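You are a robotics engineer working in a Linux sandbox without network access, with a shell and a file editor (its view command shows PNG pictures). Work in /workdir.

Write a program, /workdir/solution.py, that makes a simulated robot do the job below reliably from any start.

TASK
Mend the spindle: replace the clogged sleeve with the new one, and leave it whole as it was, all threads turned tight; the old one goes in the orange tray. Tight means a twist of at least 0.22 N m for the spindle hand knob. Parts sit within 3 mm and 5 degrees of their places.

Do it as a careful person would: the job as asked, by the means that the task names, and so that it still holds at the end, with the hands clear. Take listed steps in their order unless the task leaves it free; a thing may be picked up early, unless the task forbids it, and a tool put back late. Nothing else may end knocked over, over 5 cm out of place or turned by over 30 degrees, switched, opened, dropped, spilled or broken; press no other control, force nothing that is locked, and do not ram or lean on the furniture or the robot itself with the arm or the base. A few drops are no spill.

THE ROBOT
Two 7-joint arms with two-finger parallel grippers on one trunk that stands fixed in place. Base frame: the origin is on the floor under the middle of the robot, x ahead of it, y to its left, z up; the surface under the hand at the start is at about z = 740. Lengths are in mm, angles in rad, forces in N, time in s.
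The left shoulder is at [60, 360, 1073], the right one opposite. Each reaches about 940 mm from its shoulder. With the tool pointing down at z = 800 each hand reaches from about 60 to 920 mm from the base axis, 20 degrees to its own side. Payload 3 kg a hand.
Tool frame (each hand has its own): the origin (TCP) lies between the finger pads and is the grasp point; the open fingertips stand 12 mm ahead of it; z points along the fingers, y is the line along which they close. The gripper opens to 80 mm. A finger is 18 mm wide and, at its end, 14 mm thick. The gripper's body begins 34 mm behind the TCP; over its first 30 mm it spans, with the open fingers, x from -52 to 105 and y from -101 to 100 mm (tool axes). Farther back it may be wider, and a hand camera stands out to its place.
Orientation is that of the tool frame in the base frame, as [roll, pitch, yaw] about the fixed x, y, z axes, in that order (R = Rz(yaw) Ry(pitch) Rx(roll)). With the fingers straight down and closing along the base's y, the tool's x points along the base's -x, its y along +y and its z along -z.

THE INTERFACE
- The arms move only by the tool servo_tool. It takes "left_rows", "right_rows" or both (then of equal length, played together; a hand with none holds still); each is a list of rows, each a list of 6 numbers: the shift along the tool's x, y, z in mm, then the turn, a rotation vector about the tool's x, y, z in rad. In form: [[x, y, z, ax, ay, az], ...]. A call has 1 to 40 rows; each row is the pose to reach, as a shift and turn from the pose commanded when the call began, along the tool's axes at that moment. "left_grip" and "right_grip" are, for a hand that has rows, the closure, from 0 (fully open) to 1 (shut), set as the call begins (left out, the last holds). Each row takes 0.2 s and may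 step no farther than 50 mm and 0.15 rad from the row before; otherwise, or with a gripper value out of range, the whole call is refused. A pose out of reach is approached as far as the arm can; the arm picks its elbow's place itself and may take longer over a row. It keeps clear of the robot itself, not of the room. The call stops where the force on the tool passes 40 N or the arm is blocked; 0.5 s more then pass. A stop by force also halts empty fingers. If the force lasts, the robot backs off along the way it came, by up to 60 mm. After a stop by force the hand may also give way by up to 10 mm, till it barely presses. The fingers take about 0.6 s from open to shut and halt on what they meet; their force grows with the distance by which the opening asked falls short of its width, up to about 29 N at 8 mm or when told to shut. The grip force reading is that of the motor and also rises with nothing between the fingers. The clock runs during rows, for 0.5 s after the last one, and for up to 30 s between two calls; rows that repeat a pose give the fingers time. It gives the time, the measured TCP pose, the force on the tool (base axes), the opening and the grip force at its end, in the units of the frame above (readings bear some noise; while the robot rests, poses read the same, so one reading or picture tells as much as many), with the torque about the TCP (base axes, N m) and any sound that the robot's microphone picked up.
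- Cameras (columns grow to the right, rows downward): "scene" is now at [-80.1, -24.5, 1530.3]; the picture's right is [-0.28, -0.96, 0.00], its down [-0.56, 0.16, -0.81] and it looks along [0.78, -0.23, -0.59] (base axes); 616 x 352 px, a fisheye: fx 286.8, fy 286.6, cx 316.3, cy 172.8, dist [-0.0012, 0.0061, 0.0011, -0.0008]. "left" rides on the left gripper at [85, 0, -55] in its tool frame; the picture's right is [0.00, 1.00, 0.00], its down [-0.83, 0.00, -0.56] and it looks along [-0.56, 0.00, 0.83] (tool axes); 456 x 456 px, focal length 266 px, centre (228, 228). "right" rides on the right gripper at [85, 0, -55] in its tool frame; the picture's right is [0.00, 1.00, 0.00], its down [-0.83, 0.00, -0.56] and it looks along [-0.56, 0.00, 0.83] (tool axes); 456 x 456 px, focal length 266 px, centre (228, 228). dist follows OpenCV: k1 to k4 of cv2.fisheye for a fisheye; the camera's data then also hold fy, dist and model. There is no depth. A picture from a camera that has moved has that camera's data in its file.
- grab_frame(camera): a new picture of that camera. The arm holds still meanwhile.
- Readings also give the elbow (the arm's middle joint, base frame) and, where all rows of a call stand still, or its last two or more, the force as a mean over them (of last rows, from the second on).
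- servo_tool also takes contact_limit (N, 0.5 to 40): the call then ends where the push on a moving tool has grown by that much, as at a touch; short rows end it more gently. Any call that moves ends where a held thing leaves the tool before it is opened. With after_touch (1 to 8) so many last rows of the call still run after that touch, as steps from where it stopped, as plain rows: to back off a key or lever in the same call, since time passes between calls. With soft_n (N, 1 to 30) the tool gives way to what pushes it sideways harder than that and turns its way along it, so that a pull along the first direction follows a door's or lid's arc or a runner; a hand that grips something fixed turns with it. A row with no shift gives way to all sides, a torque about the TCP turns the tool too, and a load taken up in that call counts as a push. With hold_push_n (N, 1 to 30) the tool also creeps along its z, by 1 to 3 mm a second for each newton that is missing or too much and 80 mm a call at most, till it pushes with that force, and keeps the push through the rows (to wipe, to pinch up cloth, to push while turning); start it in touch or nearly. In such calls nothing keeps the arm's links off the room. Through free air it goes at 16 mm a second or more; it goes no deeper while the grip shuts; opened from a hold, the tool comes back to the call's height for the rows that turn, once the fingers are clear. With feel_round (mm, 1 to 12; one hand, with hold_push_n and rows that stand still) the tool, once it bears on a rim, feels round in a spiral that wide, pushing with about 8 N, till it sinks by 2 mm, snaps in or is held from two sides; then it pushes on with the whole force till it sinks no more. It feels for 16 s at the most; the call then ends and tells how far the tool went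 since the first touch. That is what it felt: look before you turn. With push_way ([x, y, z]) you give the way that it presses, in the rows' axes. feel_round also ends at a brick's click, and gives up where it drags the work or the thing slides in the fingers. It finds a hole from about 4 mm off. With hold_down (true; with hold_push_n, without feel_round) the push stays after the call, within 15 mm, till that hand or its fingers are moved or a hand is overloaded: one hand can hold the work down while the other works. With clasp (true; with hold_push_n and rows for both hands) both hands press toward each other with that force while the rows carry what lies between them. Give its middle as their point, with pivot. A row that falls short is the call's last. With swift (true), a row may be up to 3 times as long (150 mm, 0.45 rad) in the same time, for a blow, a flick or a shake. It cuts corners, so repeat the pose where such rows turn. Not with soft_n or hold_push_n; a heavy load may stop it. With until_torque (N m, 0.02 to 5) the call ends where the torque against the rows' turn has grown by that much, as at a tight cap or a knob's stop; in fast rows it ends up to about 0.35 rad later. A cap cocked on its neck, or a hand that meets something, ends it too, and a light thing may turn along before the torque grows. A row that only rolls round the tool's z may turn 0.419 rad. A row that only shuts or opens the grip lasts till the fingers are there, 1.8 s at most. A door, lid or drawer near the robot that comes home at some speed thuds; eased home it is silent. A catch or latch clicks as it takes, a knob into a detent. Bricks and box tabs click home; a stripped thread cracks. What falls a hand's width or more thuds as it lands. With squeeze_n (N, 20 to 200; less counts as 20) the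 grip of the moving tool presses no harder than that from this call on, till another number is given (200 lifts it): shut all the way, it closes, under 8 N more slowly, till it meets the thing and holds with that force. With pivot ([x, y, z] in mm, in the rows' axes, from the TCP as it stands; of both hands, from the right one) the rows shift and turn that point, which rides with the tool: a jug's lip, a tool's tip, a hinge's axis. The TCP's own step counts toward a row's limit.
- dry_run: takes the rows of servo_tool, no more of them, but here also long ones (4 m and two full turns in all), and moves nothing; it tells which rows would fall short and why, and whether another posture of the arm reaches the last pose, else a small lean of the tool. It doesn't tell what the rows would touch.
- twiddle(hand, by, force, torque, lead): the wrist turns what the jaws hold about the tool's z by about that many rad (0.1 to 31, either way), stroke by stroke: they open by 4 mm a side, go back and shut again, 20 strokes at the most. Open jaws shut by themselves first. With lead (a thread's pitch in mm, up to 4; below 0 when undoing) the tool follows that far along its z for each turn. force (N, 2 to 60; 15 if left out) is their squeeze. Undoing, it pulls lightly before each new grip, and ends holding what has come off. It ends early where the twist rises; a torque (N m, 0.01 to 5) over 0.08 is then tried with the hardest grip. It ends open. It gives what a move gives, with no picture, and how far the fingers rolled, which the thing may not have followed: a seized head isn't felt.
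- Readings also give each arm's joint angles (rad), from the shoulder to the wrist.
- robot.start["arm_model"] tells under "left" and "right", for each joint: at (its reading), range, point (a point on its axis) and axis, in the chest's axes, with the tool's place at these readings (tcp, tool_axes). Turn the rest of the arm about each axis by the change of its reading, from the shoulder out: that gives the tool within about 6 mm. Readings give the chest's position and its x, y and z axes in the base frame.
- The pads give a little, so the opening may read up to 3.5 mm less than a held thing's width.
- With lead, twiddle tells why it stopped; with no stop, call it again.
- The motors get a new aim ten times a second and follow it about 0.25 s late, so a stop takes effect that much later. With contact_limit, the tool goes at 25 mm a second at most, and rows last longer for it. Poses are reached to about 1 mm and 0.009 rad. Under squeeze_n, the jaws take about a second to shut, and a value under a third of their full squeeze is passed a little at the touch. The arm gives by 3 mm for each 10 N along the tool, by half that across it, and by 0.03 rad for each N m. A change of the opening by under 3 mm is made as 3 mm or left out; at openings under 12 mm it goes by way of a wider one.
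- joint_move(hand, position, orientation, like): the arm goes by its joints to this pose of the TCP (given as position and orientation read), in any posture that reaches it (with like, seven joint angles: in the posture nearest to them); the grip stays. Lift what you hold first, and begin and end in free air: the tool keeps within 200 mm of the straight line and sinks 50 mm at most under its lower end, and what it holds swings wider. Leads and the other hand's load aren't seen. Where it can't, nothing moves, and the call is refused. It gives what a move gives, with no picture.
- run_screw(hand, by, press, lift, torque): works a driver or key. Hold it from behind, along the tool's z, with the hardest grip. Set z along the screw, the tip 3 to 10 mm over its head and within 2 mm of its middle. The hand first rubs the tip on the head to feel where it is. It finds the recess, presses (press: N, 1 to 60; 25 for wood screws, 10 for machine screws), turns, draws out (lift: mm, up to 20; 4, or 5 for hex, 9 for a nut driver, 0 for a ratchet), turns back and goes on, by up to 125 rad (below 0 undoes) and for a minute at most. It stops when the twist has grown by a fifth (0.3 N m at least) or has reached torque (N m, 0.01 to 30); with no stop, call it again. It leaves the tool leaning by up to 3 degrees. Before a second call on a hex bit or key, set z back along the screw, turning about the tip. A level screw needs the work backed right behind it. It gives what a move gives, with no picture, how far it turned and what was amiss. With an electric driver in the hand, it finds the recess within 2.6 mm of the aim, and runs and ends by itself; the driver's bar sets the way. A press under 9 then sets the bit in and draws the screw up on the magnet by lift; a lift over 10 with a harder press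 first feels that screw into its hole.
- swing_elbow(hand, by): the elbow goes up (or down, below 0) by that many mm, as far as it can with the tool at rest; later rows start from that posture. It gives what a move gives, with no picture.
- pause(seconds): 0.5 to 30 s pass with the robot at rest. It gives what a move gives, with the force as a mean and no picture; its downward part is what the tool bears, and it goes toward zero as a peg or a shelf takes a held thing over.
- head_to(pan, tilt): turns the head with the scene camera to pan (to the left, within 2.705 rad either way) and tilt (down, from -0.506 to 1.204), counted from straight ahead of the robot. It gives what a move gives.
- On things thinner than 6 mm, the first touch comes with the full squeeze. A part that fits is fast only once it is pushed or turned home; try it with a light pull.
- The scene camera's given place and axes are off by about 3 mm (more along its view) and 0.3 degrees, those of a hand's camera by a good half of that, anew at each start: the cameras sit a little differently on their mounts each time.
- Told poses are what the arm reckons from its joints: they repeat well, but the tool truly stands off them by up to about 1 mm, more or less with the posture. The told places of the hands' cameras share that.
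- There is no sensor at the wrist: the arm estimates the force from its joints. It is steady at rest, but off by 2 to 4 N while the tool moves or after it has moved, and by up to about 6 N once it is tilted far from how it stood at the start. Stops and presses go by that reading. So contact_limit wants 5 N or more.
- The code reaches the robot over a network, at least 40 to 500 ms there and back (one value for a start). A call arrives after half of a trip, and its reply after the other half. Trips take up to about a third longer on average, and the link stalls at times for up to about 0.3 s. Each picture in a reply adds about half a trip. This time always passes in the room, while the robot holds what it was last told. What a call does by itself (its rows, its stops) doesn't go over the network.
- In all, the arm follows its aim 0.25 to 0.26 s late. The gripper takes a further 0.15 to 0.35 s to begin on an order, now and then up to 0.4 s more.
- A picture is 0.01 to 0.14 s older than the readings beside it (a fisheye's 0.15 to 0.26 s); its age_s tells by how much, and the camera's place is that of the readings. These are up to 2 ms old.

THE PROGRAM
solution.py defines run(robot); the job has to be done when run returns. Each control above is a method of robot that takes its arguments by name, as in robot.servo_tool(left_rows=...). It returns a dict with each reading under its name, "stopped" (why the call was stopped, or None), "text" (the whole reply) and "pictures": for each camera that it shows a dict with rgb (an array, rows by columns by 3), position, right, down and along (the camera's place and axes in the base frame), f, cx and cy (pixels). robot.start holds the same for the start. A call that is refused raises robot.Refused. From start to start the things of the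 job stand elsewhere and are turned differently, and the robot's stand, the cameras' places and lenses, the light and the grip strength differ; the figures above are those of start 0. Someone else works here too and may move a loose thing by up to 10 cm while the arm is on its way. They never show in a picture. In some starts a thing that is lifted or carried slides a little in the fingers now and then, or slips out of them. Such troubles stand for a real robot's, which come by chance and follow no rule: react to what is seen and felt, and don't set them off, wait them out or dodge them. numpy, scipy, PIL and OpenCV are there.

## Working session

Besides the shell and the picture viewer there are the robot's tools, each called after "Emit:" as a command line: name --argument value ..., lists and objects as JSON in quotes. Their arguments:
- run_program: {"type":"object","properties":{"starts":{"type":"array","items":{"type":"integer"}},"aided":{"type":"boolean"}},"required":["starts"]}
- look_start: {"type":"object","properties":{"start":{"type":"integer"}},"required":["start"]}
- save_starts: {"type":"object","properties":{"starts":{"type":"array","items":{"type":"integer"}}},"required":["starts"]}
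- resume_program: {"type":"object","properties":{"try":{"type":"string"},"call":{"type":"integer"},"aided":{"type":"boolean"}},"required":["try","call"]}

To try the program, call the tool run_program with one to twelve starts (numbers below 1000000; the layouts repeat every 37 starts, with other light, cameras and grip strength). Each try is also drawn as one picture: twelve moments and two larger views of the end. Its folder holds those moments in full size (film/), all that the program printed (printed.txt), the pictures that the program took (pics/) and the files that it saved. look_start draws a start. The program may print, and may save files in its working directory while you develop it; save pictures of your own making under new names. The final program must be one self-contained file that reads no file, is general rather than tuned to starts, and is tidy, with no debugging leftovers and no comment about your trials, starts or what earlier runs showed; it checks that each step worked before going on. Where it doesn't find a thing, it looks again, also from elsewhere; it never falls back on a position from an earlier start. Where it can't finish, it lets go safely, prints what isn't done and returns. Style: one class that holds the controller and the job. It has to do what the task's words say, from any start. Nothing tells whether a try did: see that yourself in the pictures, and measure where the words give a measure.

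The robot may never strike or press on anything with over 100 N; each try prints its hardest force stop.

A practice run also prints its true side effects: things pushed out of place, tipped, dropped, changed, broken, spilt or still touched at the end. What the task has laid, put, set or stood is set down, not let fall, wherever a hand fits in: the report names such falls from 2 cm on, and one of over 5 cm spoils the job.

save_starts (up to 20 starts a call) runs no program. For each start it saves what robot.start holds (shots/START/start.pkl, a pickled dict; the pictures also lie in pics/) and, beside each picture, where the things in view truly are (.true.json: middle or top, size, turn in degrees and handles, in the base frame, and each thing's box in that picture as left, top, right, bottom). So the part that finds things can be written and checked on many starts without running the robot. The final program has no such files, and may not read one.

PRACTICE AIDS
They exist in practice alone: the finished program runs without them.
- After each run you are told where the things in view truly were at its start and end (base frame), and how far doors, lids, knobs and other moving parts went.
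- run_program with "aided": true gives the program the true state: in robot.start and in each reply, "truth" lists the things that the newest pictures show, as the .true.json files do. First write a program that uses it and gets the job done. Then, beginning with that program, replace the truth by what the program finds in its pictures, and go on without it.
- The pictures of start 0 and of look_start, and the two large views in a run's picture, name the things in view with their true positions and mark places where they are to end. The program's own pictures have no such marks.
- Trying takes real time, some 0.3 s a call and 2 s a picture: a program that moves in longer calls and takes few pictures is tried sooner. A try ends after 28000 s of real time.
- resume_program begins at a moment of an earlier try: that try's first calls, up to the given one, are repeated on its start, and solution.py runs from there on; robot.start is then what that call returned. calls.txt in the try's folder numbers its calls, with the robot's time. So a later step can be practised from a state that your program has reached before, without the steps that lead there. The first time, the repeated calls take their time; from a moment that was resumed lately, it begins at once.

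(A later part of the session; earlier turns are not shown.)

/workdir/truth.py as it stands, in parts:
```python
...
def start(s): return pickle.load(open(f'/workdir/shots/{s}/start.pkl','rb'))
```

View /workdir/pics/scenes0.png

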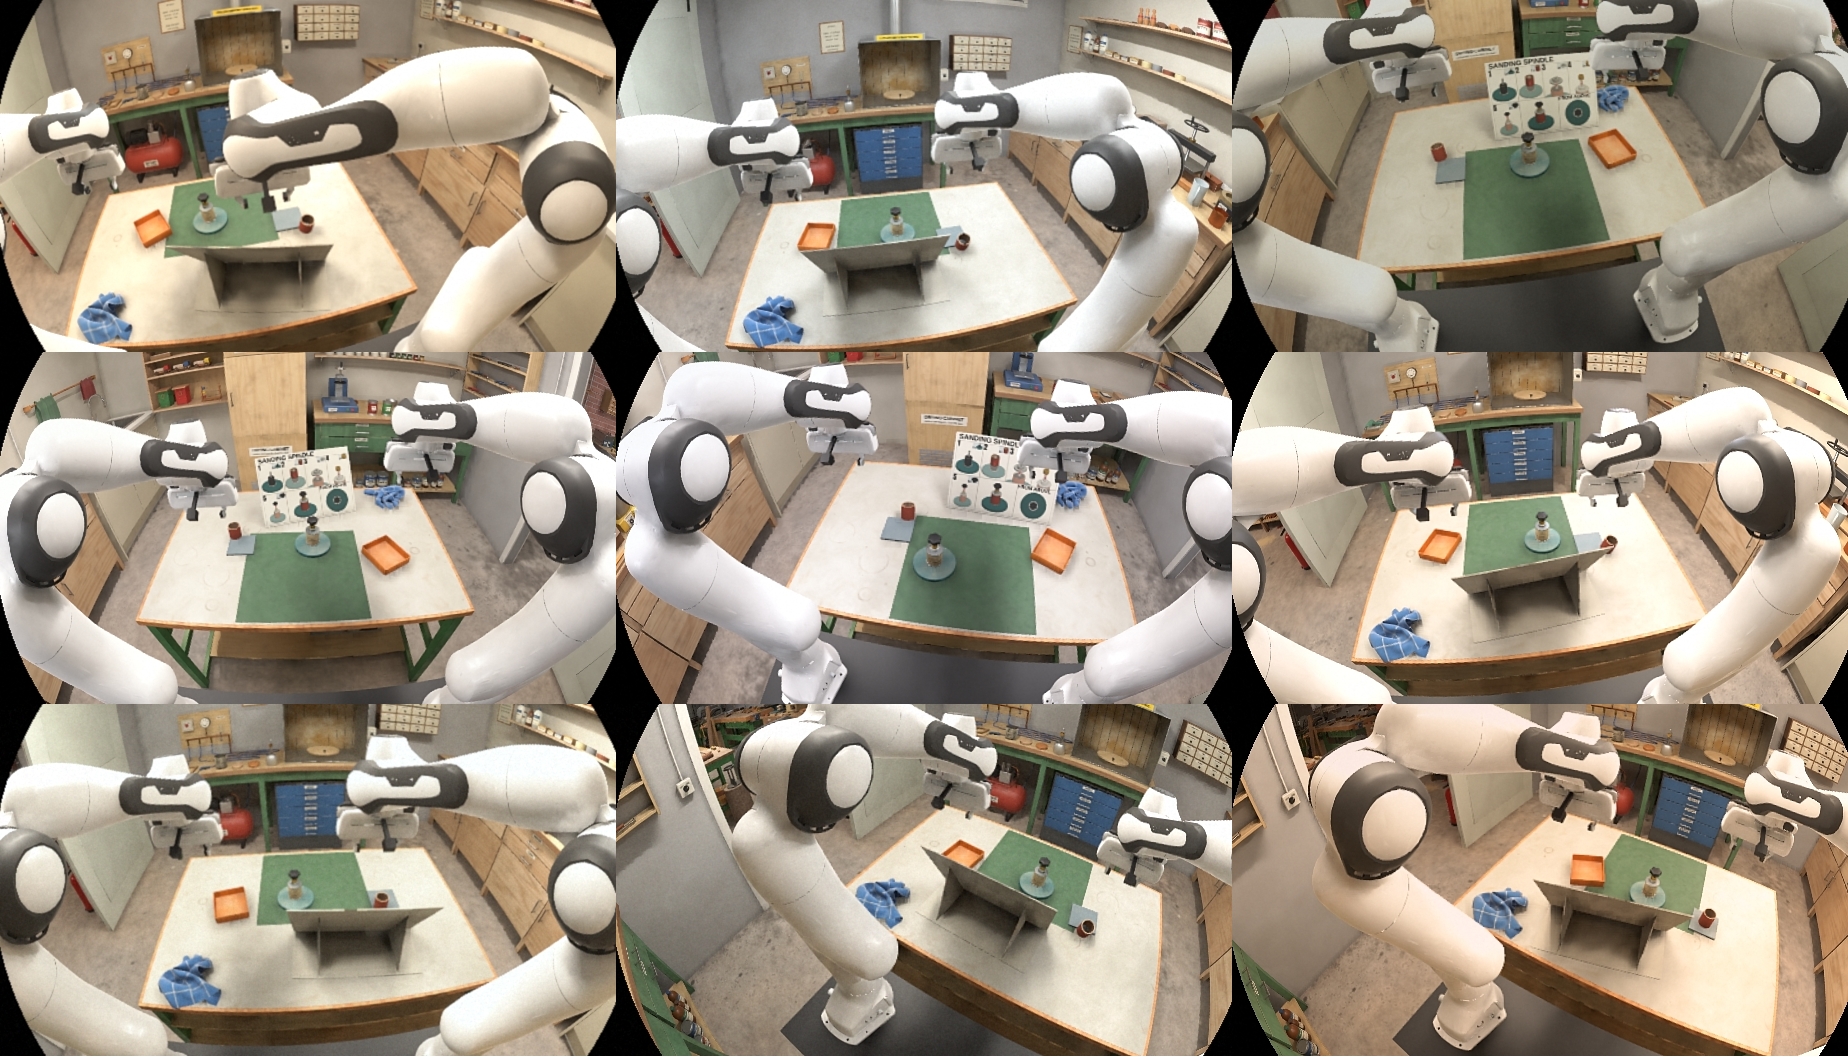

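```bash
cd /workdir; cat > lib_explore.py <<'E'
import numpy as np, pickle
from scipy.spatial.transform import Rotation as Rot
DOWN=np.array([[-1.,0,0],[0,1,0],[0,0,-1]])
CAMP=np.array([85.,0,-55]); 
CAMR=np.array([[0,1,0],[-0.8275,0,-0.5615],[-0.5615,0,0.8275]]).T
def Rz(a): return Rot.from_rotvec([0,0,a]).as_matrix()
def Ry(a): return Rot.from_rotvec([0,a,0]).as_matrix()
class X:
    def __init__(s,robot):
        s.r=robot; s.st=robot.start; s.cmd={}; s.n=0
        for h in('left','right'): s.cmd[h]=s.pose(h)
    def pose(s,h):
        return np.array(s.st[h+'_position'],float),Rot.from_euler('xyz',s.st[h+'_orientation']).as_matrix()
    def call(s,name,**k):
        s.st=getattr(s.r,name)(**k); return s.st
    def move(s,h,p,R=None,step=40,rstep=0.14,grip=None,hold=1,**k):
        p0,R0=s.cmd[h]
        if R is None:R=R0
        p=np.array(p,float)
        d=R0.T@(p-p0); rv=Rot.from_matrix(R0.T@R).as_rotvec()
        n=max(1,int(np.ceil(max(np.linalg.norm(d)/step,np.linalg.norm(rv)/rstep))))
        n=min(n,40-hold)
        rows=[list(d*i/n)+list(rv*i/n) for i in range(1,n+1)]
        rows+=[rows[-1]]*hold
        a={h+'_rows':rows}
        if grip is not None:a[h+'_grip']=grip
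        s.call('servo_tool',**a,**k)
        s.cmd[h]=(p,R)
        if s.st['stopped']: s.cmd[h]=s.pose(h)
        print('move',h,np.round(p,1),'->',s.st[h+'_position'],s.st['stopped'],'F',s.st[h+'_force'],'w',s.st[h+'_grip_width'],'t',s.st['t'])
        return s.st
    def pic(s,c):
        r=s.r.grab_frame(camera=c); return r['pictures'][c]
    def lookpose(s,target,dist,yaw,pitchdown):
        # camera looking at target from azimuth yaw, pitch below the horizontal
        R=Rz(yaw)@Ry(pitchdown-np.arctan2(0.8275,0.5615))@DOWN
        al=R@CAMR[:,2]
        c=np.array(target)-al*dist
        return c-R@CAMP,R
def T(st):
    return {t['name']:t for t in st['truth']} if isinstance(st.get('truth'),list) else st.get('truth')
E
cat lib_explore.py > solution.py; cat >> solution.py <<'E'
def run(robot):
    x=X(robot)
    print(type(robot.start['truth'])); print(robot.start['truth'])
    print(dir(robot))
    # leaflet
    for dy,dz,dist in ((0,0,330),(110,50,190),(0,50,190),(-110,50,190),(-110,-50,190),(0,-50,190),(110,-50,190)):
        p,R=x.lookpose([790,-139+dy,880+dz],dist+40,np.radians(-5),np.radians(25))
        r=x.move('right',p,R)
        print(r.keys(), r['pictures'].keys())
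        x.pic('right')
    print(r['text'])
    # spindle
    for yaw,pd,dist in ((0,56,200),(0,35,170),(-0.8,25,160),(-0.8,80,200)):
        p,R=x.lookpose([469,86,830],dist+40,yaw,np.radians(pd))
        x.move('left',p,R); x.pic('left')
    x.move('left',[500,250,1000],DOWN)
    for yaw,pd,dist in ((0,56,200),(0,35,170),(0,80,200)):
        p,R=x.lookpose([672,217,774],dist+40,yaw,np.radians(pd))
        x.move('left',p,R); x.pic('left')
E
```

```text
(no output)
```

Emit:
run_program --starts '[4]' --aided true

```text
start 4: the program ran to its end; ended at 31 s after 29 calls; force stops 0; side effects: none; picture: runs/004_start4/film.png
truly, at the start (base frame, mm): sanding spindle stand middle [469.0, 86.0, 800.0], turned -94.0 degrees; new sleeve middle [672.0, 217.0, 774.0], turned 95.0 degrees; top flange middle [469.0, 86.0, 827.0], turned -94.0 degrees; spindle hand knob middle [469.0, 86.0, 863.0], turned -94.0 degrees; clogged sleeve middle [469.0, 86.0, 791.0], turned -94.0 degrees; scrap tray top [572.0, -333.0, 744.0], turned -119.0 degrees; orange tray middle [572.0, -333.0, 757.0], turned -119.0 degrees; spindle leaflet middle [825.0, -139.0, 873.0], turned -95.0 degrees; sleeve board middle [600.0, 240.0, 745.0], turned -90.0 degrees
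truly, at the end (base frame, mm): sanding spindle stand middle [469.0, 86.0, 800.0], turned -94.0 degrees; new sleeve middle [672.0, 217.0, 774.0], turned 95.0 degrees; top flange middle [469.0, 86.0, 827.0], turned -94.0 degrees; spindle hand knob middle [469.0, 86.0, 863.0], turned -94.0 degrees; clogged sleeve middle [469.0, 86.0, 791.0], turned -94.0 degrees; scrap tray top [572.0, -333.0, 744.0], turned -119.0 degrees; sleeve board middle [600.0, 240.0, 745.0], turned -90.0 degrees; spindle leaflet middle [825.0, -139.0, 873.0], turned -95.0 degrees; orange tray middle [572.0, -333.0, 757.0], turned -119.0 degrees
left_force', 'left_ft_torque', 'left_grip_width', 'left_finger_force', 'left_joint angles', 'left_elbow', 'right_position', 'right_orientation', 'right_force', 'right_ft_torque', 'right_grip_width', 'right_finger_force', 'right_joint angles', 'right_elbow', "right joints allow a turn about the tool's z of", 'chest position', 'chest axes', 'head pan, tilt', 'truth', 'pictures']) dict_keys([])
move right [683.1 -19.7 923.6] -> [682.8, -19.7, 923.7] None F [-1.9, -1.6, -3.3] w 80.0 t 11.2
dict_keys(['stopped', 'text', 't', 'left_position', 'left_orientation', 'left_force', 'left_ft_torque', 'left_grip_width', 'left_finger_force', 'left_joint angles', 'left_elbow', 'right_position', 'right_orientation', 'right_force', 'right_ft_torque', 'right_grip_width', 'right_finger_force', 'right_joint angles', 'right_elbow', "right joints allow a turn about the tool's z of", 'chest position', 'chest axes', 'head pan, tilt', 'truth', 'pictures']) dict_keys([])
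t: 11.2
left_position: [536.4, 354.4, 1083.4]
left_orientation: [-3.141, 0.0, -3.142]
left_force: [0.8, 1.3, 0.0]
left_ft_torque: [-0.18, 0.11, 0.01]
left_grip_width: 80.0
left_finger_force: 0.0
left_joint angles: [0.007, -0.222, 0.005, 2.285, 0.002, 1.079, 0.01]
left_elbow: [71.0, 359.8, 1399.1]
right_position: [682.8, -19.7, 923.7]
right_orientation: [-3.142, 0.539, 3.053]
right_force: [-1.9, -1.6, -3.3]
right_ft_torque: [0.13, -0.18, 0.06]
right_grip_width: 80.0
right_finger_force: 0.1
right_joint angles: [0.372, 0.529, 0.148, 1.838, -0.89, 0.466, 1.321]
right_elbow: [270.1, -265.1, 1305.1]
right joints allow a turn about the tool's z of: [1.92, -5.061]
chest position: [-0.1, 0.1, 1073.0]
chest axes: [[1.0, 0.0001, 0.0], [-0.0001, 1.0, 0.0], [0.0, 0.0, 1.0]]
head pan, tilt: [0.147, 0.806]
move left [419.6  86.  973.7] -> [419.5, 86.2, 973.5] None F [0.5, 0.9, -0.1] w 80.0 t 13.7
move left [396.   86.  929.3] -> [395.3, 86.7, 929.5] None F [0.5, 1.4, 0.1] w 80.0 t 15.2
move left [413.2 143.5 910.9] -> [412.9, 143.9, 911.3] None F [0.9, 0.9, -0.6] w 80.0 t 17.3
move left [478.3  76.4 981.4] -> [465.4, 90.4, 967.4] None F [1.3, 1.0, -0.4] w 80.0 t 21.4
move left [ 500.  250. 1000.] -> [485.4, 264.7, 965.5] None F [1.4, 0.5, -1.6] w 80.0 t 23.7
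move left [622.6 217.  917.7] -> [618.0, 221.8, 904.7] None F [1.2, 0.5, 0.1] w 80.0 t 25.8
move left [599.  217.  873.3] -> [599.8, 216.1, 858.3] None F [0.8, -0.1, 1.1] w 80.0 t 28.5
move left [685.4 217.  925.4] -> [679.4, 223.5, 920.2] None F [0.4, 0.0, 0.1] w 80.0 t 30.6
```

```bash
cd /workdir; ls runs/004_start4 runs/004_start4/pics; cat runs/004_start4/calls.txt | cut -c1-250; grep -v dict_keys runs/004_start4/printed.txt | head -20 | cut -c1-600
cat > mont.py <<'E'
import sys
from PIL import Image
def mont(files,out,cols=3,scale=1.0,crop=None):
    ims=[Image.open(f).convert('RGB') for f in files]
    if crop: ims=[i.crop(crop) for i in ims]
    if scale!=1: ims=[i.resize((int(i.width*scale),int(i.height*scale)),Image.LANCZOS) for i in ims]
    w=max(i.width for i in ims);h=max(i.height for i in ims)
    W=Image.new('RGB',(w*cols,h*((len(ims)+cols-1)//cols)))
    for k,i in enumerate(ims):W.paste(i,(w*(k%cols),h*(k//cols)))
    W.save(out)
if __name__=='__main__':
    mont(sys.argv[4:],sys.argv[1],int(sys.argv[2]),float(sys.argv[3]))
E
python mont.py pics/m1.png 3 1.3 $(ls runs/004_start4/pics/*right.png | tail -6);python mont.py pics/m2.png 4 1.0 $(ls runs/004_start4/pics/*left.png | tail -7); python mont.py pics/m3.png 1 2.5 $(ls runs/004_start4/pics/*right.png | tail -7 | head -1)
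```

```text
runs/004_start4:
calls.txt
film
film.png
pics
printed.txt
solution.py

runs/004_start4/pics:
000_left.json
000_left.png
000_right.json
000_right.png
000_scene.json
000_scene.png
002_right.json
002_right.png
004_right.json
004_right.png
006_right.json
006_right.png
009_right.json
009_right.png
011_right.json
011_right.png
013_right.json
013_right.png
016_right.json
016_right.png
018_left.json
018_left.png
020_left.json
020_left.png
023_left.json
023_left.png
025_left.json
025_left.png
029_left.json
029_left.png
031_left.json
031_left.png
034_left.json
034_left.png
1 1.6 s servo_tool
2 1.6 s grab_frame
3 3.5 s servo_tool
4 3.5 s grab_frame
5 4.9 s servo_tool
6 5.0 s grab_frame
7 6.4 s servo_tool
8 6.5 s grab_frame
9 7.9 s servo_tool
10 8.0 s grab_frame
11 9.6 s servo_tool
12 9.7 s grab_frame
13 11.2 s servo_tool
14 11.3 s grab_frame
15 13.7 s servo_tool
16 13.8 s grab_frame
17 15.2 s servo_tool
18 15.3 s grab_frame
19 17.3 s servo_tool
20 17.4 s grab_frame
21 21.4 s servo_tool
22 21.5 s grab_frame
23 23.7 s servo_tool
24 25.8 s servo_tool
25 25.9 s grab_frame
26 28.5 s servo_tool
27 28.6 s grab_frame
28 30.6 s servo_tool
29 30.7 s grab_frame
<class 'list'>
[{'name': 'sanding spindle stand', 'centre': [469.0, 86.0, 800.0], 'size': [144.0, 144.0, 120.0], 'yaw': -94.0, 'tilt': 0, 'foot_top_z': [740.0, 860.0]}, {'name': 'new sleeve', 'centre': [672.0, 217.0, 774.0], 'size': [51.0, 51.0, 55.0], 'yaw': 95.0, 'tilt': 19, 'foot_top_z': [739.0, 809.0]}, {'name': 'top flange', 'centre': [469.0, 86.0, 827.0], 'size': [54.0, 54.0, 15.0], 'yaw': -94.0, 'tilt': 0, 'foot_top_z': [819.0, 834.0]}, {'name': 'spindle hand knob', 'centre': [469.0, 86.0, 863.0], 'size': [37.0, 43.0, 27.0], 'yaw': -94.0, 'tilt': 0, 'foot_top_z': [849.0, 876.0]}, {'name': 'clogged sle
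['Refused', '__class__', '__copy__', '__deepcopy__', '__delattr__', '__dict__', '__dir__', '__doc__', '__eq__', '__firstlineno__', '__format__', '__ge__', '__getattr__', '__getattribute__', '__getstate__', '__gt__', '__hash__', '__init__', '__init_subclass__', '__le__', '__lt__', '__module__', '__ne__', '__new__', '__reduce__', '__reduce_ex__', '__repr__', '__setattr__', '__sizeof__', '__static_attributes__', '__str__', '__subclasshook__', '__weakref__', '_answer', '_n', 'start']
move right [ 556.7 -118.6 1032.7] -> [556.4, -118.7, 1032.5] None F [-0.7, -1.7, -2.9] w 80.0 t 1.6
move right [ 683.1  -19.7 1023.6] -> [682.7, -19.1, 1022.8] None F [-0.3, 0.0, -2.5] w 80.0 t 3.5
move right [ 683.1 -129.7 1023.6] -> [682.8, -129.7, 1023.6] None F [-0.5, 1.3, -2.9] w 80.0 t 4.9
move right [ 683.1 -239.7 1023.6] -> [683.3, -240.1, 1023.5] None F [-1.4, -0.8, -2.6] w 80.0 t 6.4
move right [ 683.1 -239.7  923.6] -> [682.6, -239.5, 923.1] None F [-0.8, 0.6, -1.6] w 80.0 t 7.9
move right [ 683.1 -129.7  923.6] -> [683.2, -129.5, 923.2] None F [-0.7, -0.3, -0.4] w 80.0 t 9.6
move right [683.1 -19.7 923.6] -> [682.8, -19.7, 923.7] None F [-1.9, -1.6, -3.3] w 80.0 t 11.2
t: 11.2
left_position: [536.4, 354.4, 1083.4]
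left_orientation: [-3.141, 0.0, -3.142]
left_force: [0.8, 1.3, 0.0]
left_ft_torque: [-0.18, 0.11, 0.01]
left_grip_width: 80.0
left_finger_force: 0.0
left_joint angles: [0.007, -0.222, 0.005, 2.285, 0.002, 1.079, 0.01]
left_elbow: [71.0, 359.8, 1399.1]
right_position: [682.8, -19.7, 923.7]
```

View /workdir/pics/m3.png

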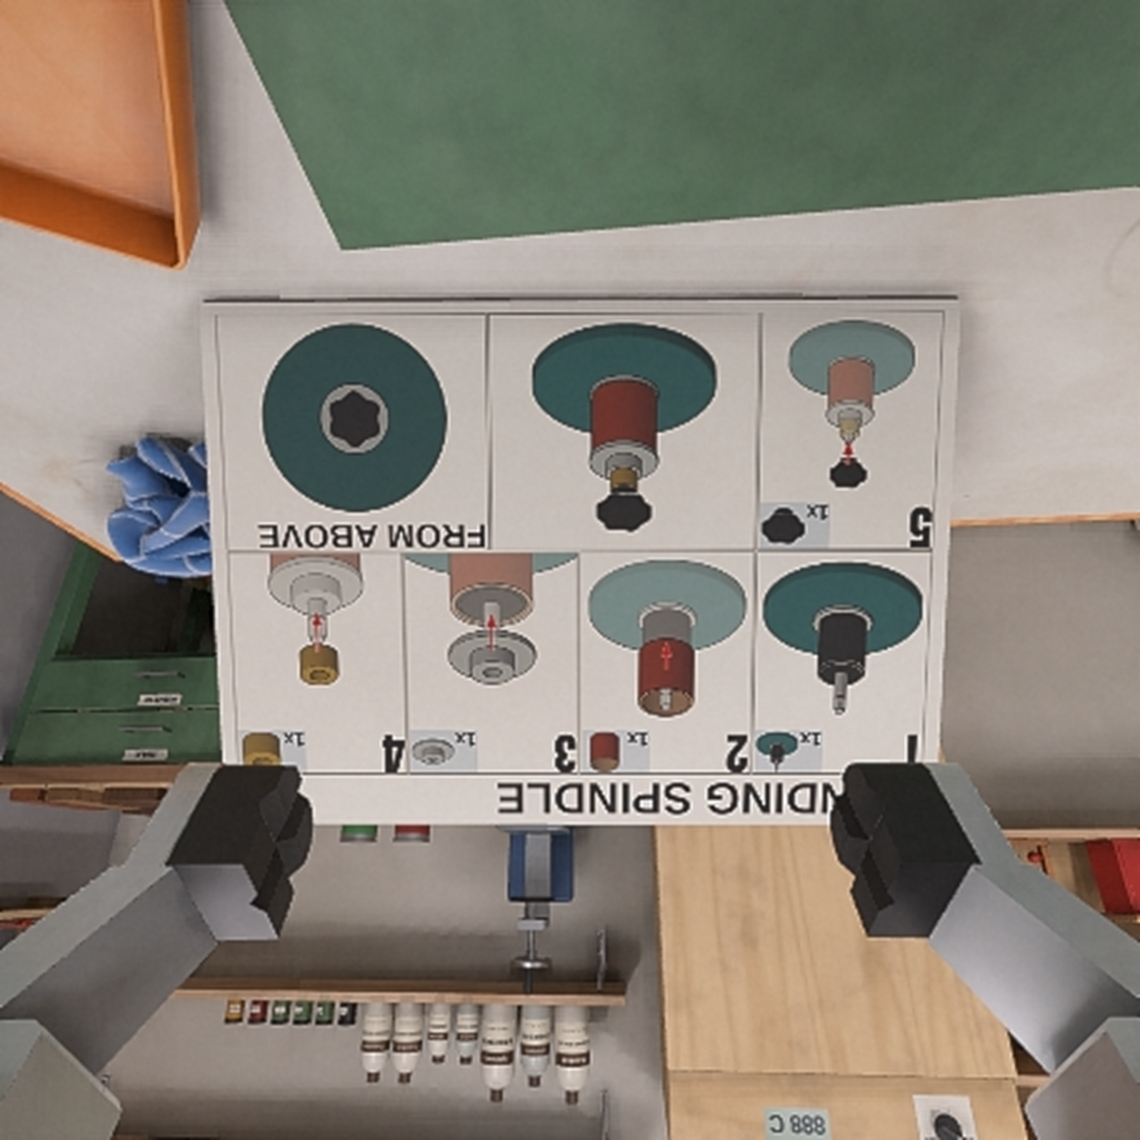

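View /workdir/pics/m1.png

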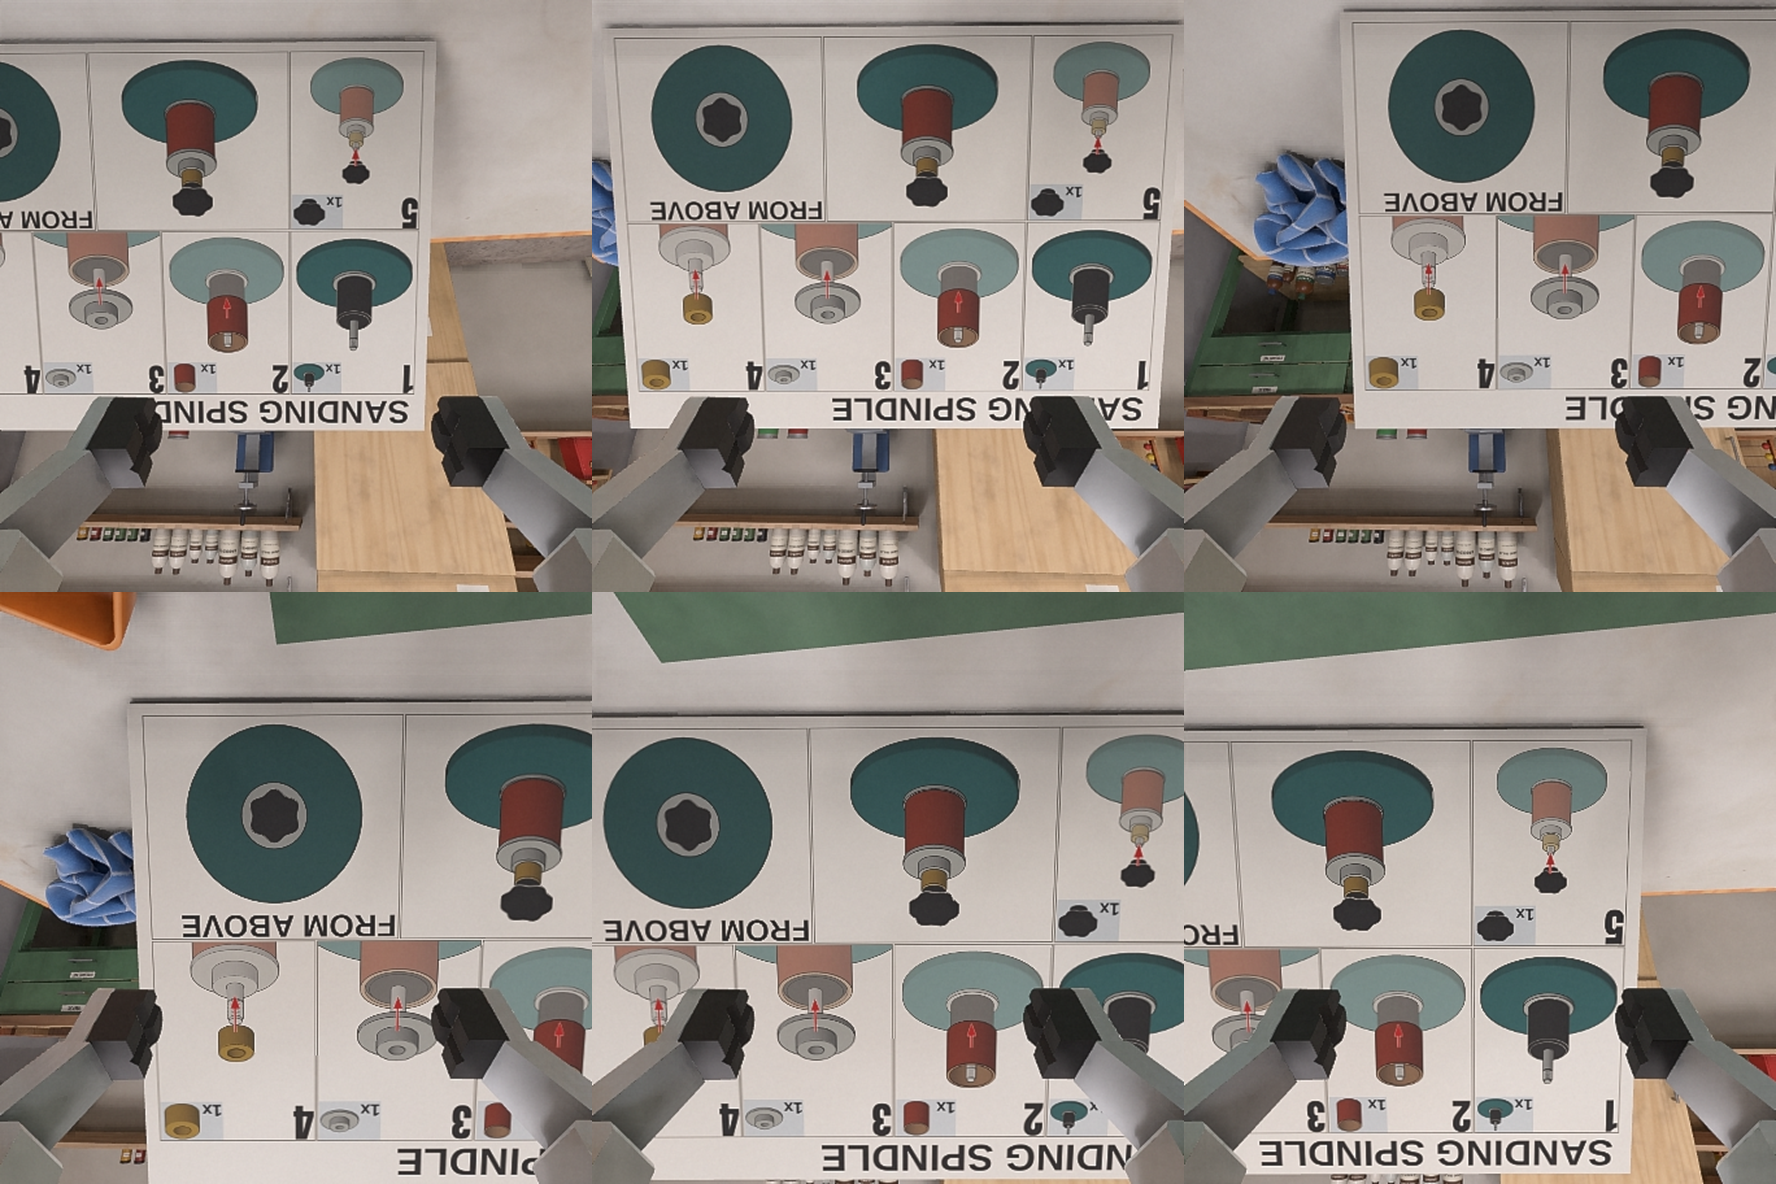

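View /workdir/pics/m2.png

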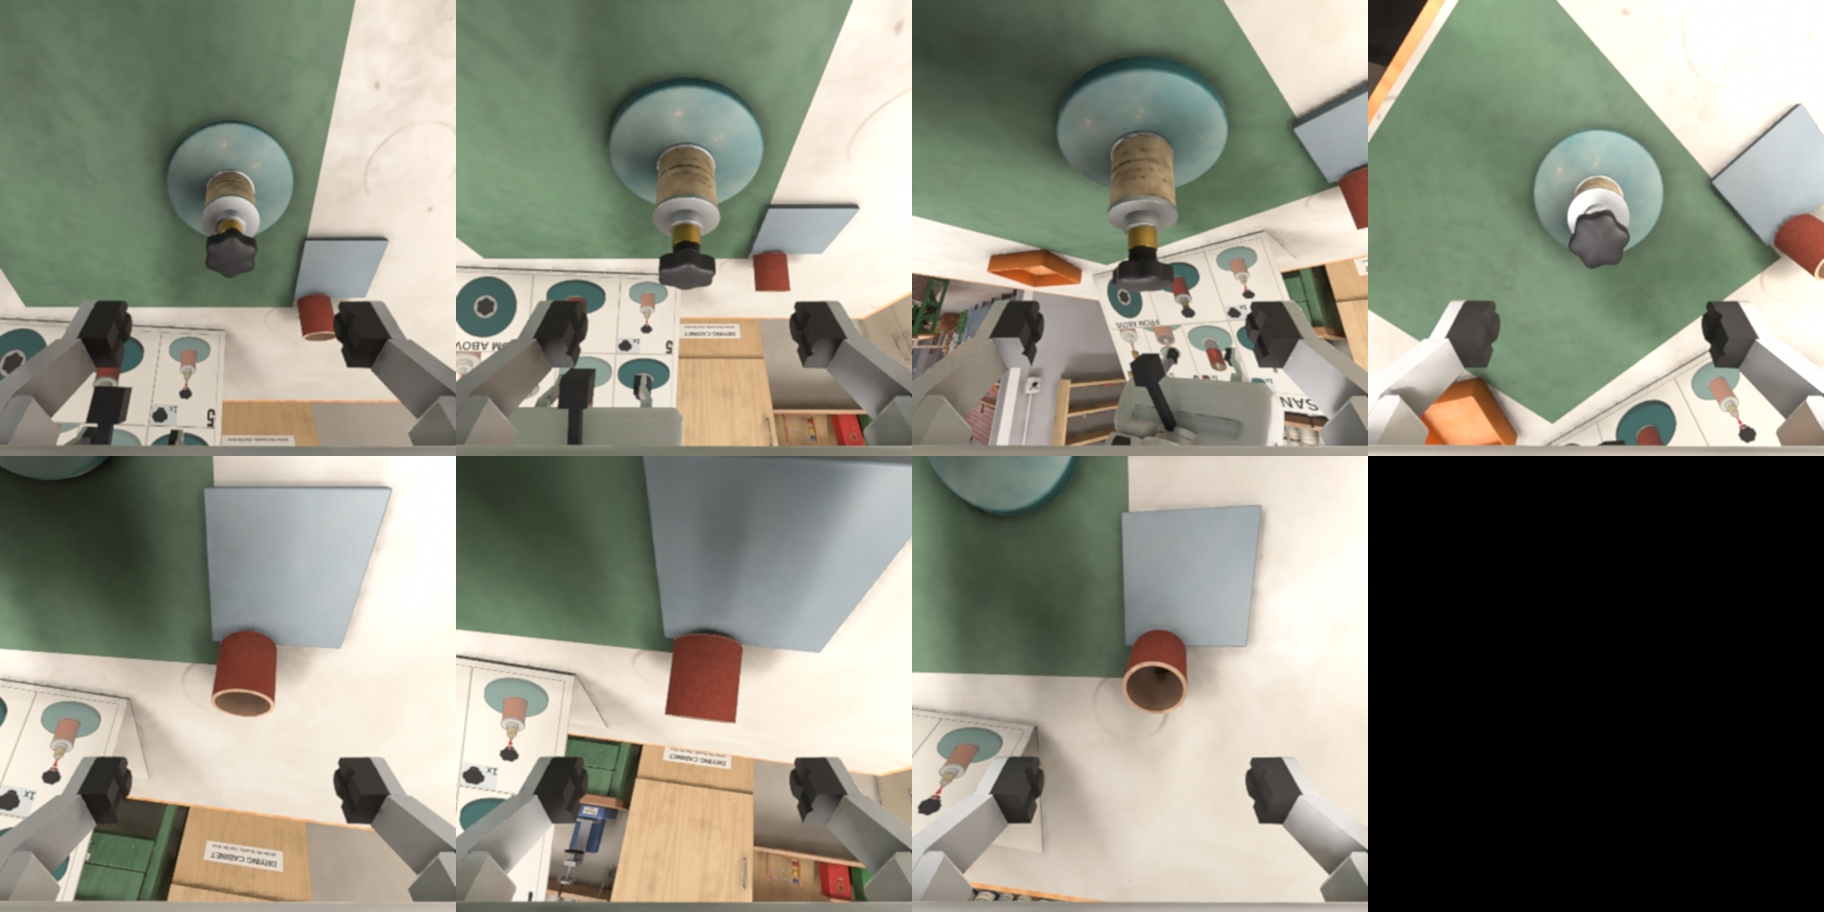

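```bash
cd /workdir; cat > lib_explore.py <<'E'
import numpy as np, pickle
from scipy.spatial.transform import Rotation as Rot
DOWN=np.array([[-1.,0,0],[0,1,0],[0,0,-1]])
CAMP=np.array([85.,0,-55]); 
CAMR=np.array([[0,1,0],[-0.8275,0,-0.5615],[-0.5615,0,0.8275]]).T
def Rz(a): return Rot.from_rotvec([0,0,a]).as_matrix()
def Ry(a): return Rot.from_rotvec([0,a,0]).as_matrix()
class X:
    def __init__(s,robot):
        s.r=robot; s.st=robot.start; s.n=0
    def pose(s,h):
        return np.array(s.st[h+'_position'],float),Rot.from_euler('xyz',s.st[h+'_orientation']).as_matrix()
    def show(s,h,tag):
        st=s.st
        print(tag,h,st[h+'_position'],st[h+'_orientation'],st['stopped'],'F',st[h+'_force'],'T',st[h+'_ft_torque'],'w',st[h+'_grip_width'],st[h+'_finger_force'],'t',st['t'])
        known=('t:','left_','right_','chest','head pan')
        for l in st['text'].split('\n'):
            if not l.startswith(known): print('     >>',l[:400])
    def call(s,name,**k):
        s.st=getattr(s.r,name)(**k); 
        if 'hand' in k: s.show(k['hand'],name+str(k))
        return s.st
    def move(s,h,p=None,R=None,step=40,rstep=0.14,grip=None,hold=1,**k):
        p0,R0=s.pose(h)
        if R is None:R=R0
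        if p is None:p=p0
        p=np.array(p,float)
        d=R0.T@(p-p0); rv=Rot.from_matrix(R0.T@R).as_rotvec()
        n=max(1,int(np.ceil(max(np.linalg.norm(d)/step,np.linalg.norm(rv)/rstep))))
        n=min(n,40-hold)
        rows=[list(d*i/n)+list(rv*i/n) for i in range(1,n+1)]
        rows+=[rows[-1]]*hold
        a={h+'_rows':rows}
        if grip is not None:a[h+'_grip']=grip
        s.call('servo_tool',**a,**k)
        s.show(h,'move '+str(np.round(p,1))+(' g%.2f'%grip if grip is not None else ''))
        return s.st
    def grip(s,h,g,**k):
        s.call('servo_tool',**{h+'_rows':[[0]*6],h+'_grip':g},**k); s.show(h,'grip %.2f'%g)
    def pic(s,c):
        r=s.r.grab_frame(camera=c); s.last=r; return r['pictures'][c]
    def truth(s,c,names=None):
        s.pic(c)
        T={t['name']:t for t in s.last.get('truth',[])}
        for n,t in T.items():
            if names and any(k in n for k in names): print('      truth',n,t.get('centre'),t.get('yaw'),t.get('tilt'),t.get('foot_top_z'))
        return T
    def lookpose(s,target,dist,yaw,pitchdown):
        R=Rz(yaw)@Ry(pitchdown-np.arctan2(0.8275,0.5615))@DOWN
        al=R@CAMR[:,2]
        c=np.array(target)-al*dist
        return c-R@CAMP,R
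E
cat lib_explore.py > solution.py; cat >> solution.py <<'E'
def run(robot):
    x=X(robot)
    T={t['name']:t for t in robot.start['truth']}
    c=np.array(T['spindle hand knob']['centre'])
    yaw=np.radians(T['spindle hand knob']['yaw'])
    p,R=x.lookpose([c[0],c[1],840],290,np.radians(-70),np.radians(22))
    x.move('left',p,R); x.truth('left',['knob','stand'])
    # closing line along knob local x
    g=(yaw+np.pi/2+np.pi/6)%(np.pi/3)-np.pi/6
    R=Rz(g)@DOWN
    x.move('right',[c[0],c[1],930],R); x.pic('right')
    x.move('right',[c[0],c[1],871],R,step=20); x.move('right',[c[0],c[1],871],R); x.pic('right'); x.pic('left')
    x.grip('right',1); x.pic('right'); x.truth('left',['knob','stand'])
    for i in range(6):
        r=x.call('twiddle',hand='right',by=-6.28,force=30,lead=-1.5)
        x.truth('left',['knob','stand'])
        if r['right_grip_width']<40: break
    x.pic('right')
E
```

```text
(no output)
```

Emit:
run_program --starts '[2]' --aided true

```text
start 2: the program ran to its end; ended at 216 s after 24 calls; force stops 0; side effects: none; picture: runs/005_start2/film.png
truly, at the start (base frame, mm): sanding spindle stand middle [592.0, -48.0, 800.0], turned -140.0 degrees; new sleeve middle [674.0, 287.0, 773.0], turned 124.0 degrees; top flange middle [592.0, -48.0, 827.0], turned -140.0 degrees; brass spacing collar middle [592.0, -48.0, 842.0], turned -140.0 degrees; spindle hand knob middle [592.0, -48.0, 863.0], turned -140.0 degrees; clogged sleeve middle [592.0, -48.0, 791.0], turned -140.0 degrees; scrap tray top [604.0, -359.0, 744.0], turned -75.0 degrees; orange tray middle [604.0, -359.0, 757.0], turned -75.0 degrees; sleeve board middle [600.0, 240.0, 745.0], turned -90.0 degrees
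truly, at the end (base frame, mm): sanding spindle stand middle [592.0, -48.0, 800.0], turned -140.0 degrees; new sleeve middle [674.0, 287.0, 773.0], turned 124.0 degrees; top flange middle [592.0, -48.0, 827.0], turned -140.0 degrees; brass spacing collar middle [592.0, -48.0, 842.0], turned -140.0 degrees; spindle hand knob middle [592.0, -48.0, 872.0], turned -140.0 degrees; clogged sleeve middle [592.0, -48.0, 791.0], turned -140.0 degrees; scrap tray top [604.0, -359.0, 744.0], turned -75.0 degrees; sleeve board middle [600.0, 240.0, 745.0], turned -90.0 degrees; spindle leaflet middle [833.0, -135.0, 873.0], turned -87.0 degrees; orange tray middle [604.0, -359.0, 757.0], turned -75.0 degrees
's z of: [2.269, -4.538]
      truth sanding spindle stand [592.0, -48.0, 800.0] -140.0 0 [740.0, 860.0]
      truth spindle hand knob [592.0, -48.0, 863.0] -140.0 0 [849.0, 876.0]
twiddle{'hand': 'right', 'by': -6.28, 'force': 30, 'lead': -1.5} right [591.7, -47.8, 872.8] [-3.14, -0.012, 0.167] None F [0.5, 0.5, 0.9] T [-0.12, 0.01, -0.07] w 56.9 0.0 t 40.0
     >> fingers rolled: -6.283
     >> strokes: 3
      truth sanding spindle stand [592.0, -48.0, 800.0] -140.0 0 [740.0, 860.0]
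      truth spindle hand knob [592.0, -48.0, 864.0] -140.0 0 [851.0, 878.0]
twiddle{'hand': 'right', 'by': -6.28, 'force': 30, 'lead': -1.5} right [591.8, -47.9, 875.2] [-3.135, -0.007, 0.176] None F [1.6, 0.3, 0.3] T [-0.04, 0.07, -0.03] w 56.9 0.0 t 75.6
     >> fingers rolled: -6.283
     >> strokes: 3
      truth sanding spindle stand [592.0, -48.0, 800.0] -140.0 0 [740.0, 860.0]
      truth spindle hand knob [592.0, -48.0, 866.0] -140.0 0 [852.0, 879.0]
twiddle{'hand': 'right', 'by': -6.28, 'force': 30, 'lead': -1.5} right [591.2, -48.1, 877.0] [-3.128, 0.0, 0.169] None F [-0.5, 1.1, 0.7] T [-0.23, 0.09, 0.16] w 56.9 0.1 t 110.0
     >> fingers rolled: -6.283
     >> strokes: 3
      truth sanding spindle stand [592.0, -48.0, 800.0] -140.0 0 [740.0, 860.0]
      truth spindle hand knob [592.0, -48.0, 867.0] -140.0 0 [854.0, 881.0]
twiddle{'hand': 'right', 'by': -6.28, 'force': 30, 'lead': -1.5} right [592.5, -47.8, 878.4] [-3.138, 0.017, 0.176] None F [0.2, 1.2, 1.3] T [-0.23, -0.19, 0.03] w 56.9 0.1 t 144.1
     >> fingers rolled: -6.283
     >> strokes: 3
      truth sanding spindle stand [592.0, -48.0, 800.0] -140.0 0 [740.0, 860.0]
      truth spindle hand knob [592.0, -48.0, 869.0] -140.0 0 [855.0, 882.0]
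twiddle{'hand': 'right', 'by': -6.28, 'force': 30, 'lead': -1.5} right [592.1, -48.1, 879.7] [3.131, 0.016, 0.182] None F [0.5, 0.1, 0.4] T [-0.04, -0.09, 0.01] w 56.9 0.1 t 179.6
     >> fingers rolled: -6.283
     >> strokes: 3
      truth sanding spindle stand [592.0, -48.0, 800.0] -140.0 0 [740.0, 860.0]
      truth spindle hand knob [592.0, -48.0, 870.0] -139.0 0 [857.0, 884.0]
twiddle{'hand': 'right', 'by': -6.28, 'force': 30, 'lead': -1.5} right [592.0, -48.0, 881.2] [3.129, 0.005, 0.181] None F [-0.3, -0.2, 1.0] T [0.04, -0.25, -0.01] w 56.9 0.0 t 214.9
     >> fingers rolled: -6.283
     >> strokes: 3
      truth sanding spindle stand [592.0, -48.0, 800.0] -140.0 0 [740.0, 860.0]
      truth spindle hand knob [592.0, -48.0, 872.0] -140.0 0 [858.0, 885.0]
```

```bash
cd /workdir; head -30 runs/005_start2/printed.txt | cut -c1-250; ls runs/005_start2/pics/*.png; python mont.py pics/m1.png 3 1.3 $(ls runs/005_start2/pics/*.png | sed -n '4,8p;$p')
```

```text
move [534.7 109.5 950.3] left [534.9, 109.0, 950.6] [-3.141, 0.595, 1.92] None F [-0.1, -2.9, -0.7] T [0.24, 0.12, 0.06] w 79.9 0.0 t 2.9
     >> left joints allow a turn about the tool's z of: [1.92, -3.665]
      truth sanding spindle stand [592.0, -48.0, 800.0] -140.0 0 [740.0, 860.0]
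      truth spindle hand knob [592.0, -48.0, 863.0] -140.0 0 [849.0, 876.0]
move [592. -48. 930.] right [590.9, -47.8, 929.7] [-3.141, 0.002, -2.968] None F [-0.2, 2.1, 0.3] T [-0.44, -0.08, 0.14] w 79.9 0.0 t 6.3
     >> right joints allow a turn about the tool's z of: [1.745, -4.538]
move [592. -48. 871.] right [592.4, -48.0, 871.5] [3.141, -0.002, -2.96] None F [0.7, 0.9, 1.6] T [-0.18, 0.02, 0.21] w 79.9 0.1 t 8.6
     >> right joints allow a turn about the tool's z of: [2.269, -4.538]
move [592. -48. 871.] right [592.6, -47.8, 870.6] [3.142, -0.002, -2.971] None F [0.8, 1.1, 1.3] T [-0.14, -0.07, 0.31] w 79.9 0.0 t 10.6
     >> right joints allow a turn about the tool's z of: [2.269, -4.538]
grip 1.00 right [592.7, -47.7, 870.3] [3.14, 0.0, -2.971] None F [-1.5, -0.3, 1.9] T [0.27, -0.38, 0.36] w 36.7 30.2 t 13.6
     >> right joints allow a turn about the tool's z of: [2.269, -4.538]
      truth sanding spindle stand [592.0, -48.0, 800.0] -140.0 0 [740.0, 860.0]
      truth spindle hand knob [592.0, -48.0, 863.0] -140.0 0 [849.0, 876.0]
twiddle{'hand': 'right', 'by': -6.28, 'force': 30, 'lead': -1.5} right [591.7, -47.8, 872.8] [-3.14, -0.012, 0.167] None F [0.5, 0.5, 0.9] T [-0.12, 0.01, -0.07] w 56.9 0.0 t 40.0
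     >> fingers rolled: -6.283
     >> strokes: 3
      truth sanding spindle stand [592.0, -48.0, 800.0] -140.0 0 [740.0, 860.0]
      truth spindle hand knob [592.0, -48.0, 864.0] -140.0 0 [851.0, 878.0]
twiddle{'hand': 'right', 'by': -6.28, 'force': 30, 'lead': -1.5} right [591.8, -47.9, 875.2] [-3.135, -0.007, 0.176] None F [1.6, 0.3, 0.3] T [-0.04, 0.07, -0.03] w 56.9 0.0 t 75.6
     >> fingers rolled: -6.283
     >> strokes: 3
      truth sanding spindle stand [592.0, -48.0, 800.0] -140.0 0 [740.0, 860.0]
      truth spindle hand knob [592.0, -48.0, 866.0] -140.0 0 [852.0, 879.0]
twiddle{'hand': 'right', 'by': -6.28, 'force': 30, 'lead': -1.5} right [591.2, -48.1, 877.0] [-3.128, 0.0, 0.169] None F [-0.5, 1.1, 0.7] T [-0.23, 0.09, 0.16] w 56.9 0.1 t 110.0
     >> fingers rolled: -6.283
     >> strokes: 3
      truth sanding spindle stand [592.0, -48.0, 800.0] -140.0 0 [740.0, 860.0]
      truth spindle hand knob [592.0, -48.0, 867.0] -140.0 0 [854.0, 881.0]
twiddle{'hand': 'right', 'by': -6.28, 'force': 30, 'lead': -1.5} right [592.5, -47.8, 878.4] [-3.138, 0.017, 0.176] None F [0.2, 1.2, 1.3] T [-0.23, -0.19, 0.03] w 56.9 0.1 t 144.1
runs/005_start2/pics/000_left.png
runs/005_start2/pics/000_right.png
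runs/005_start2/pics/000_scene.png
runs/005_start2/pics/002_left.png
runs/005_start2/pics/005_right.png
runs/005_start2/pics/008_right.png
runs/005_start2/pics/009_left.png
runs/005_start2/pics/012_right.png
runs/005_start2/pics/013_left.png
runs/005_start2/pics/016_left.png
runs/005_start2/pics/019_left.png
runs/005_start2/pics/022_left.png
runs/005_start2/pics/025_left.png
runs/005_start2/pics/028_left.png
runs/005_start2/pics/031_left.png
runs/005_start2/pics/032_right.png
```

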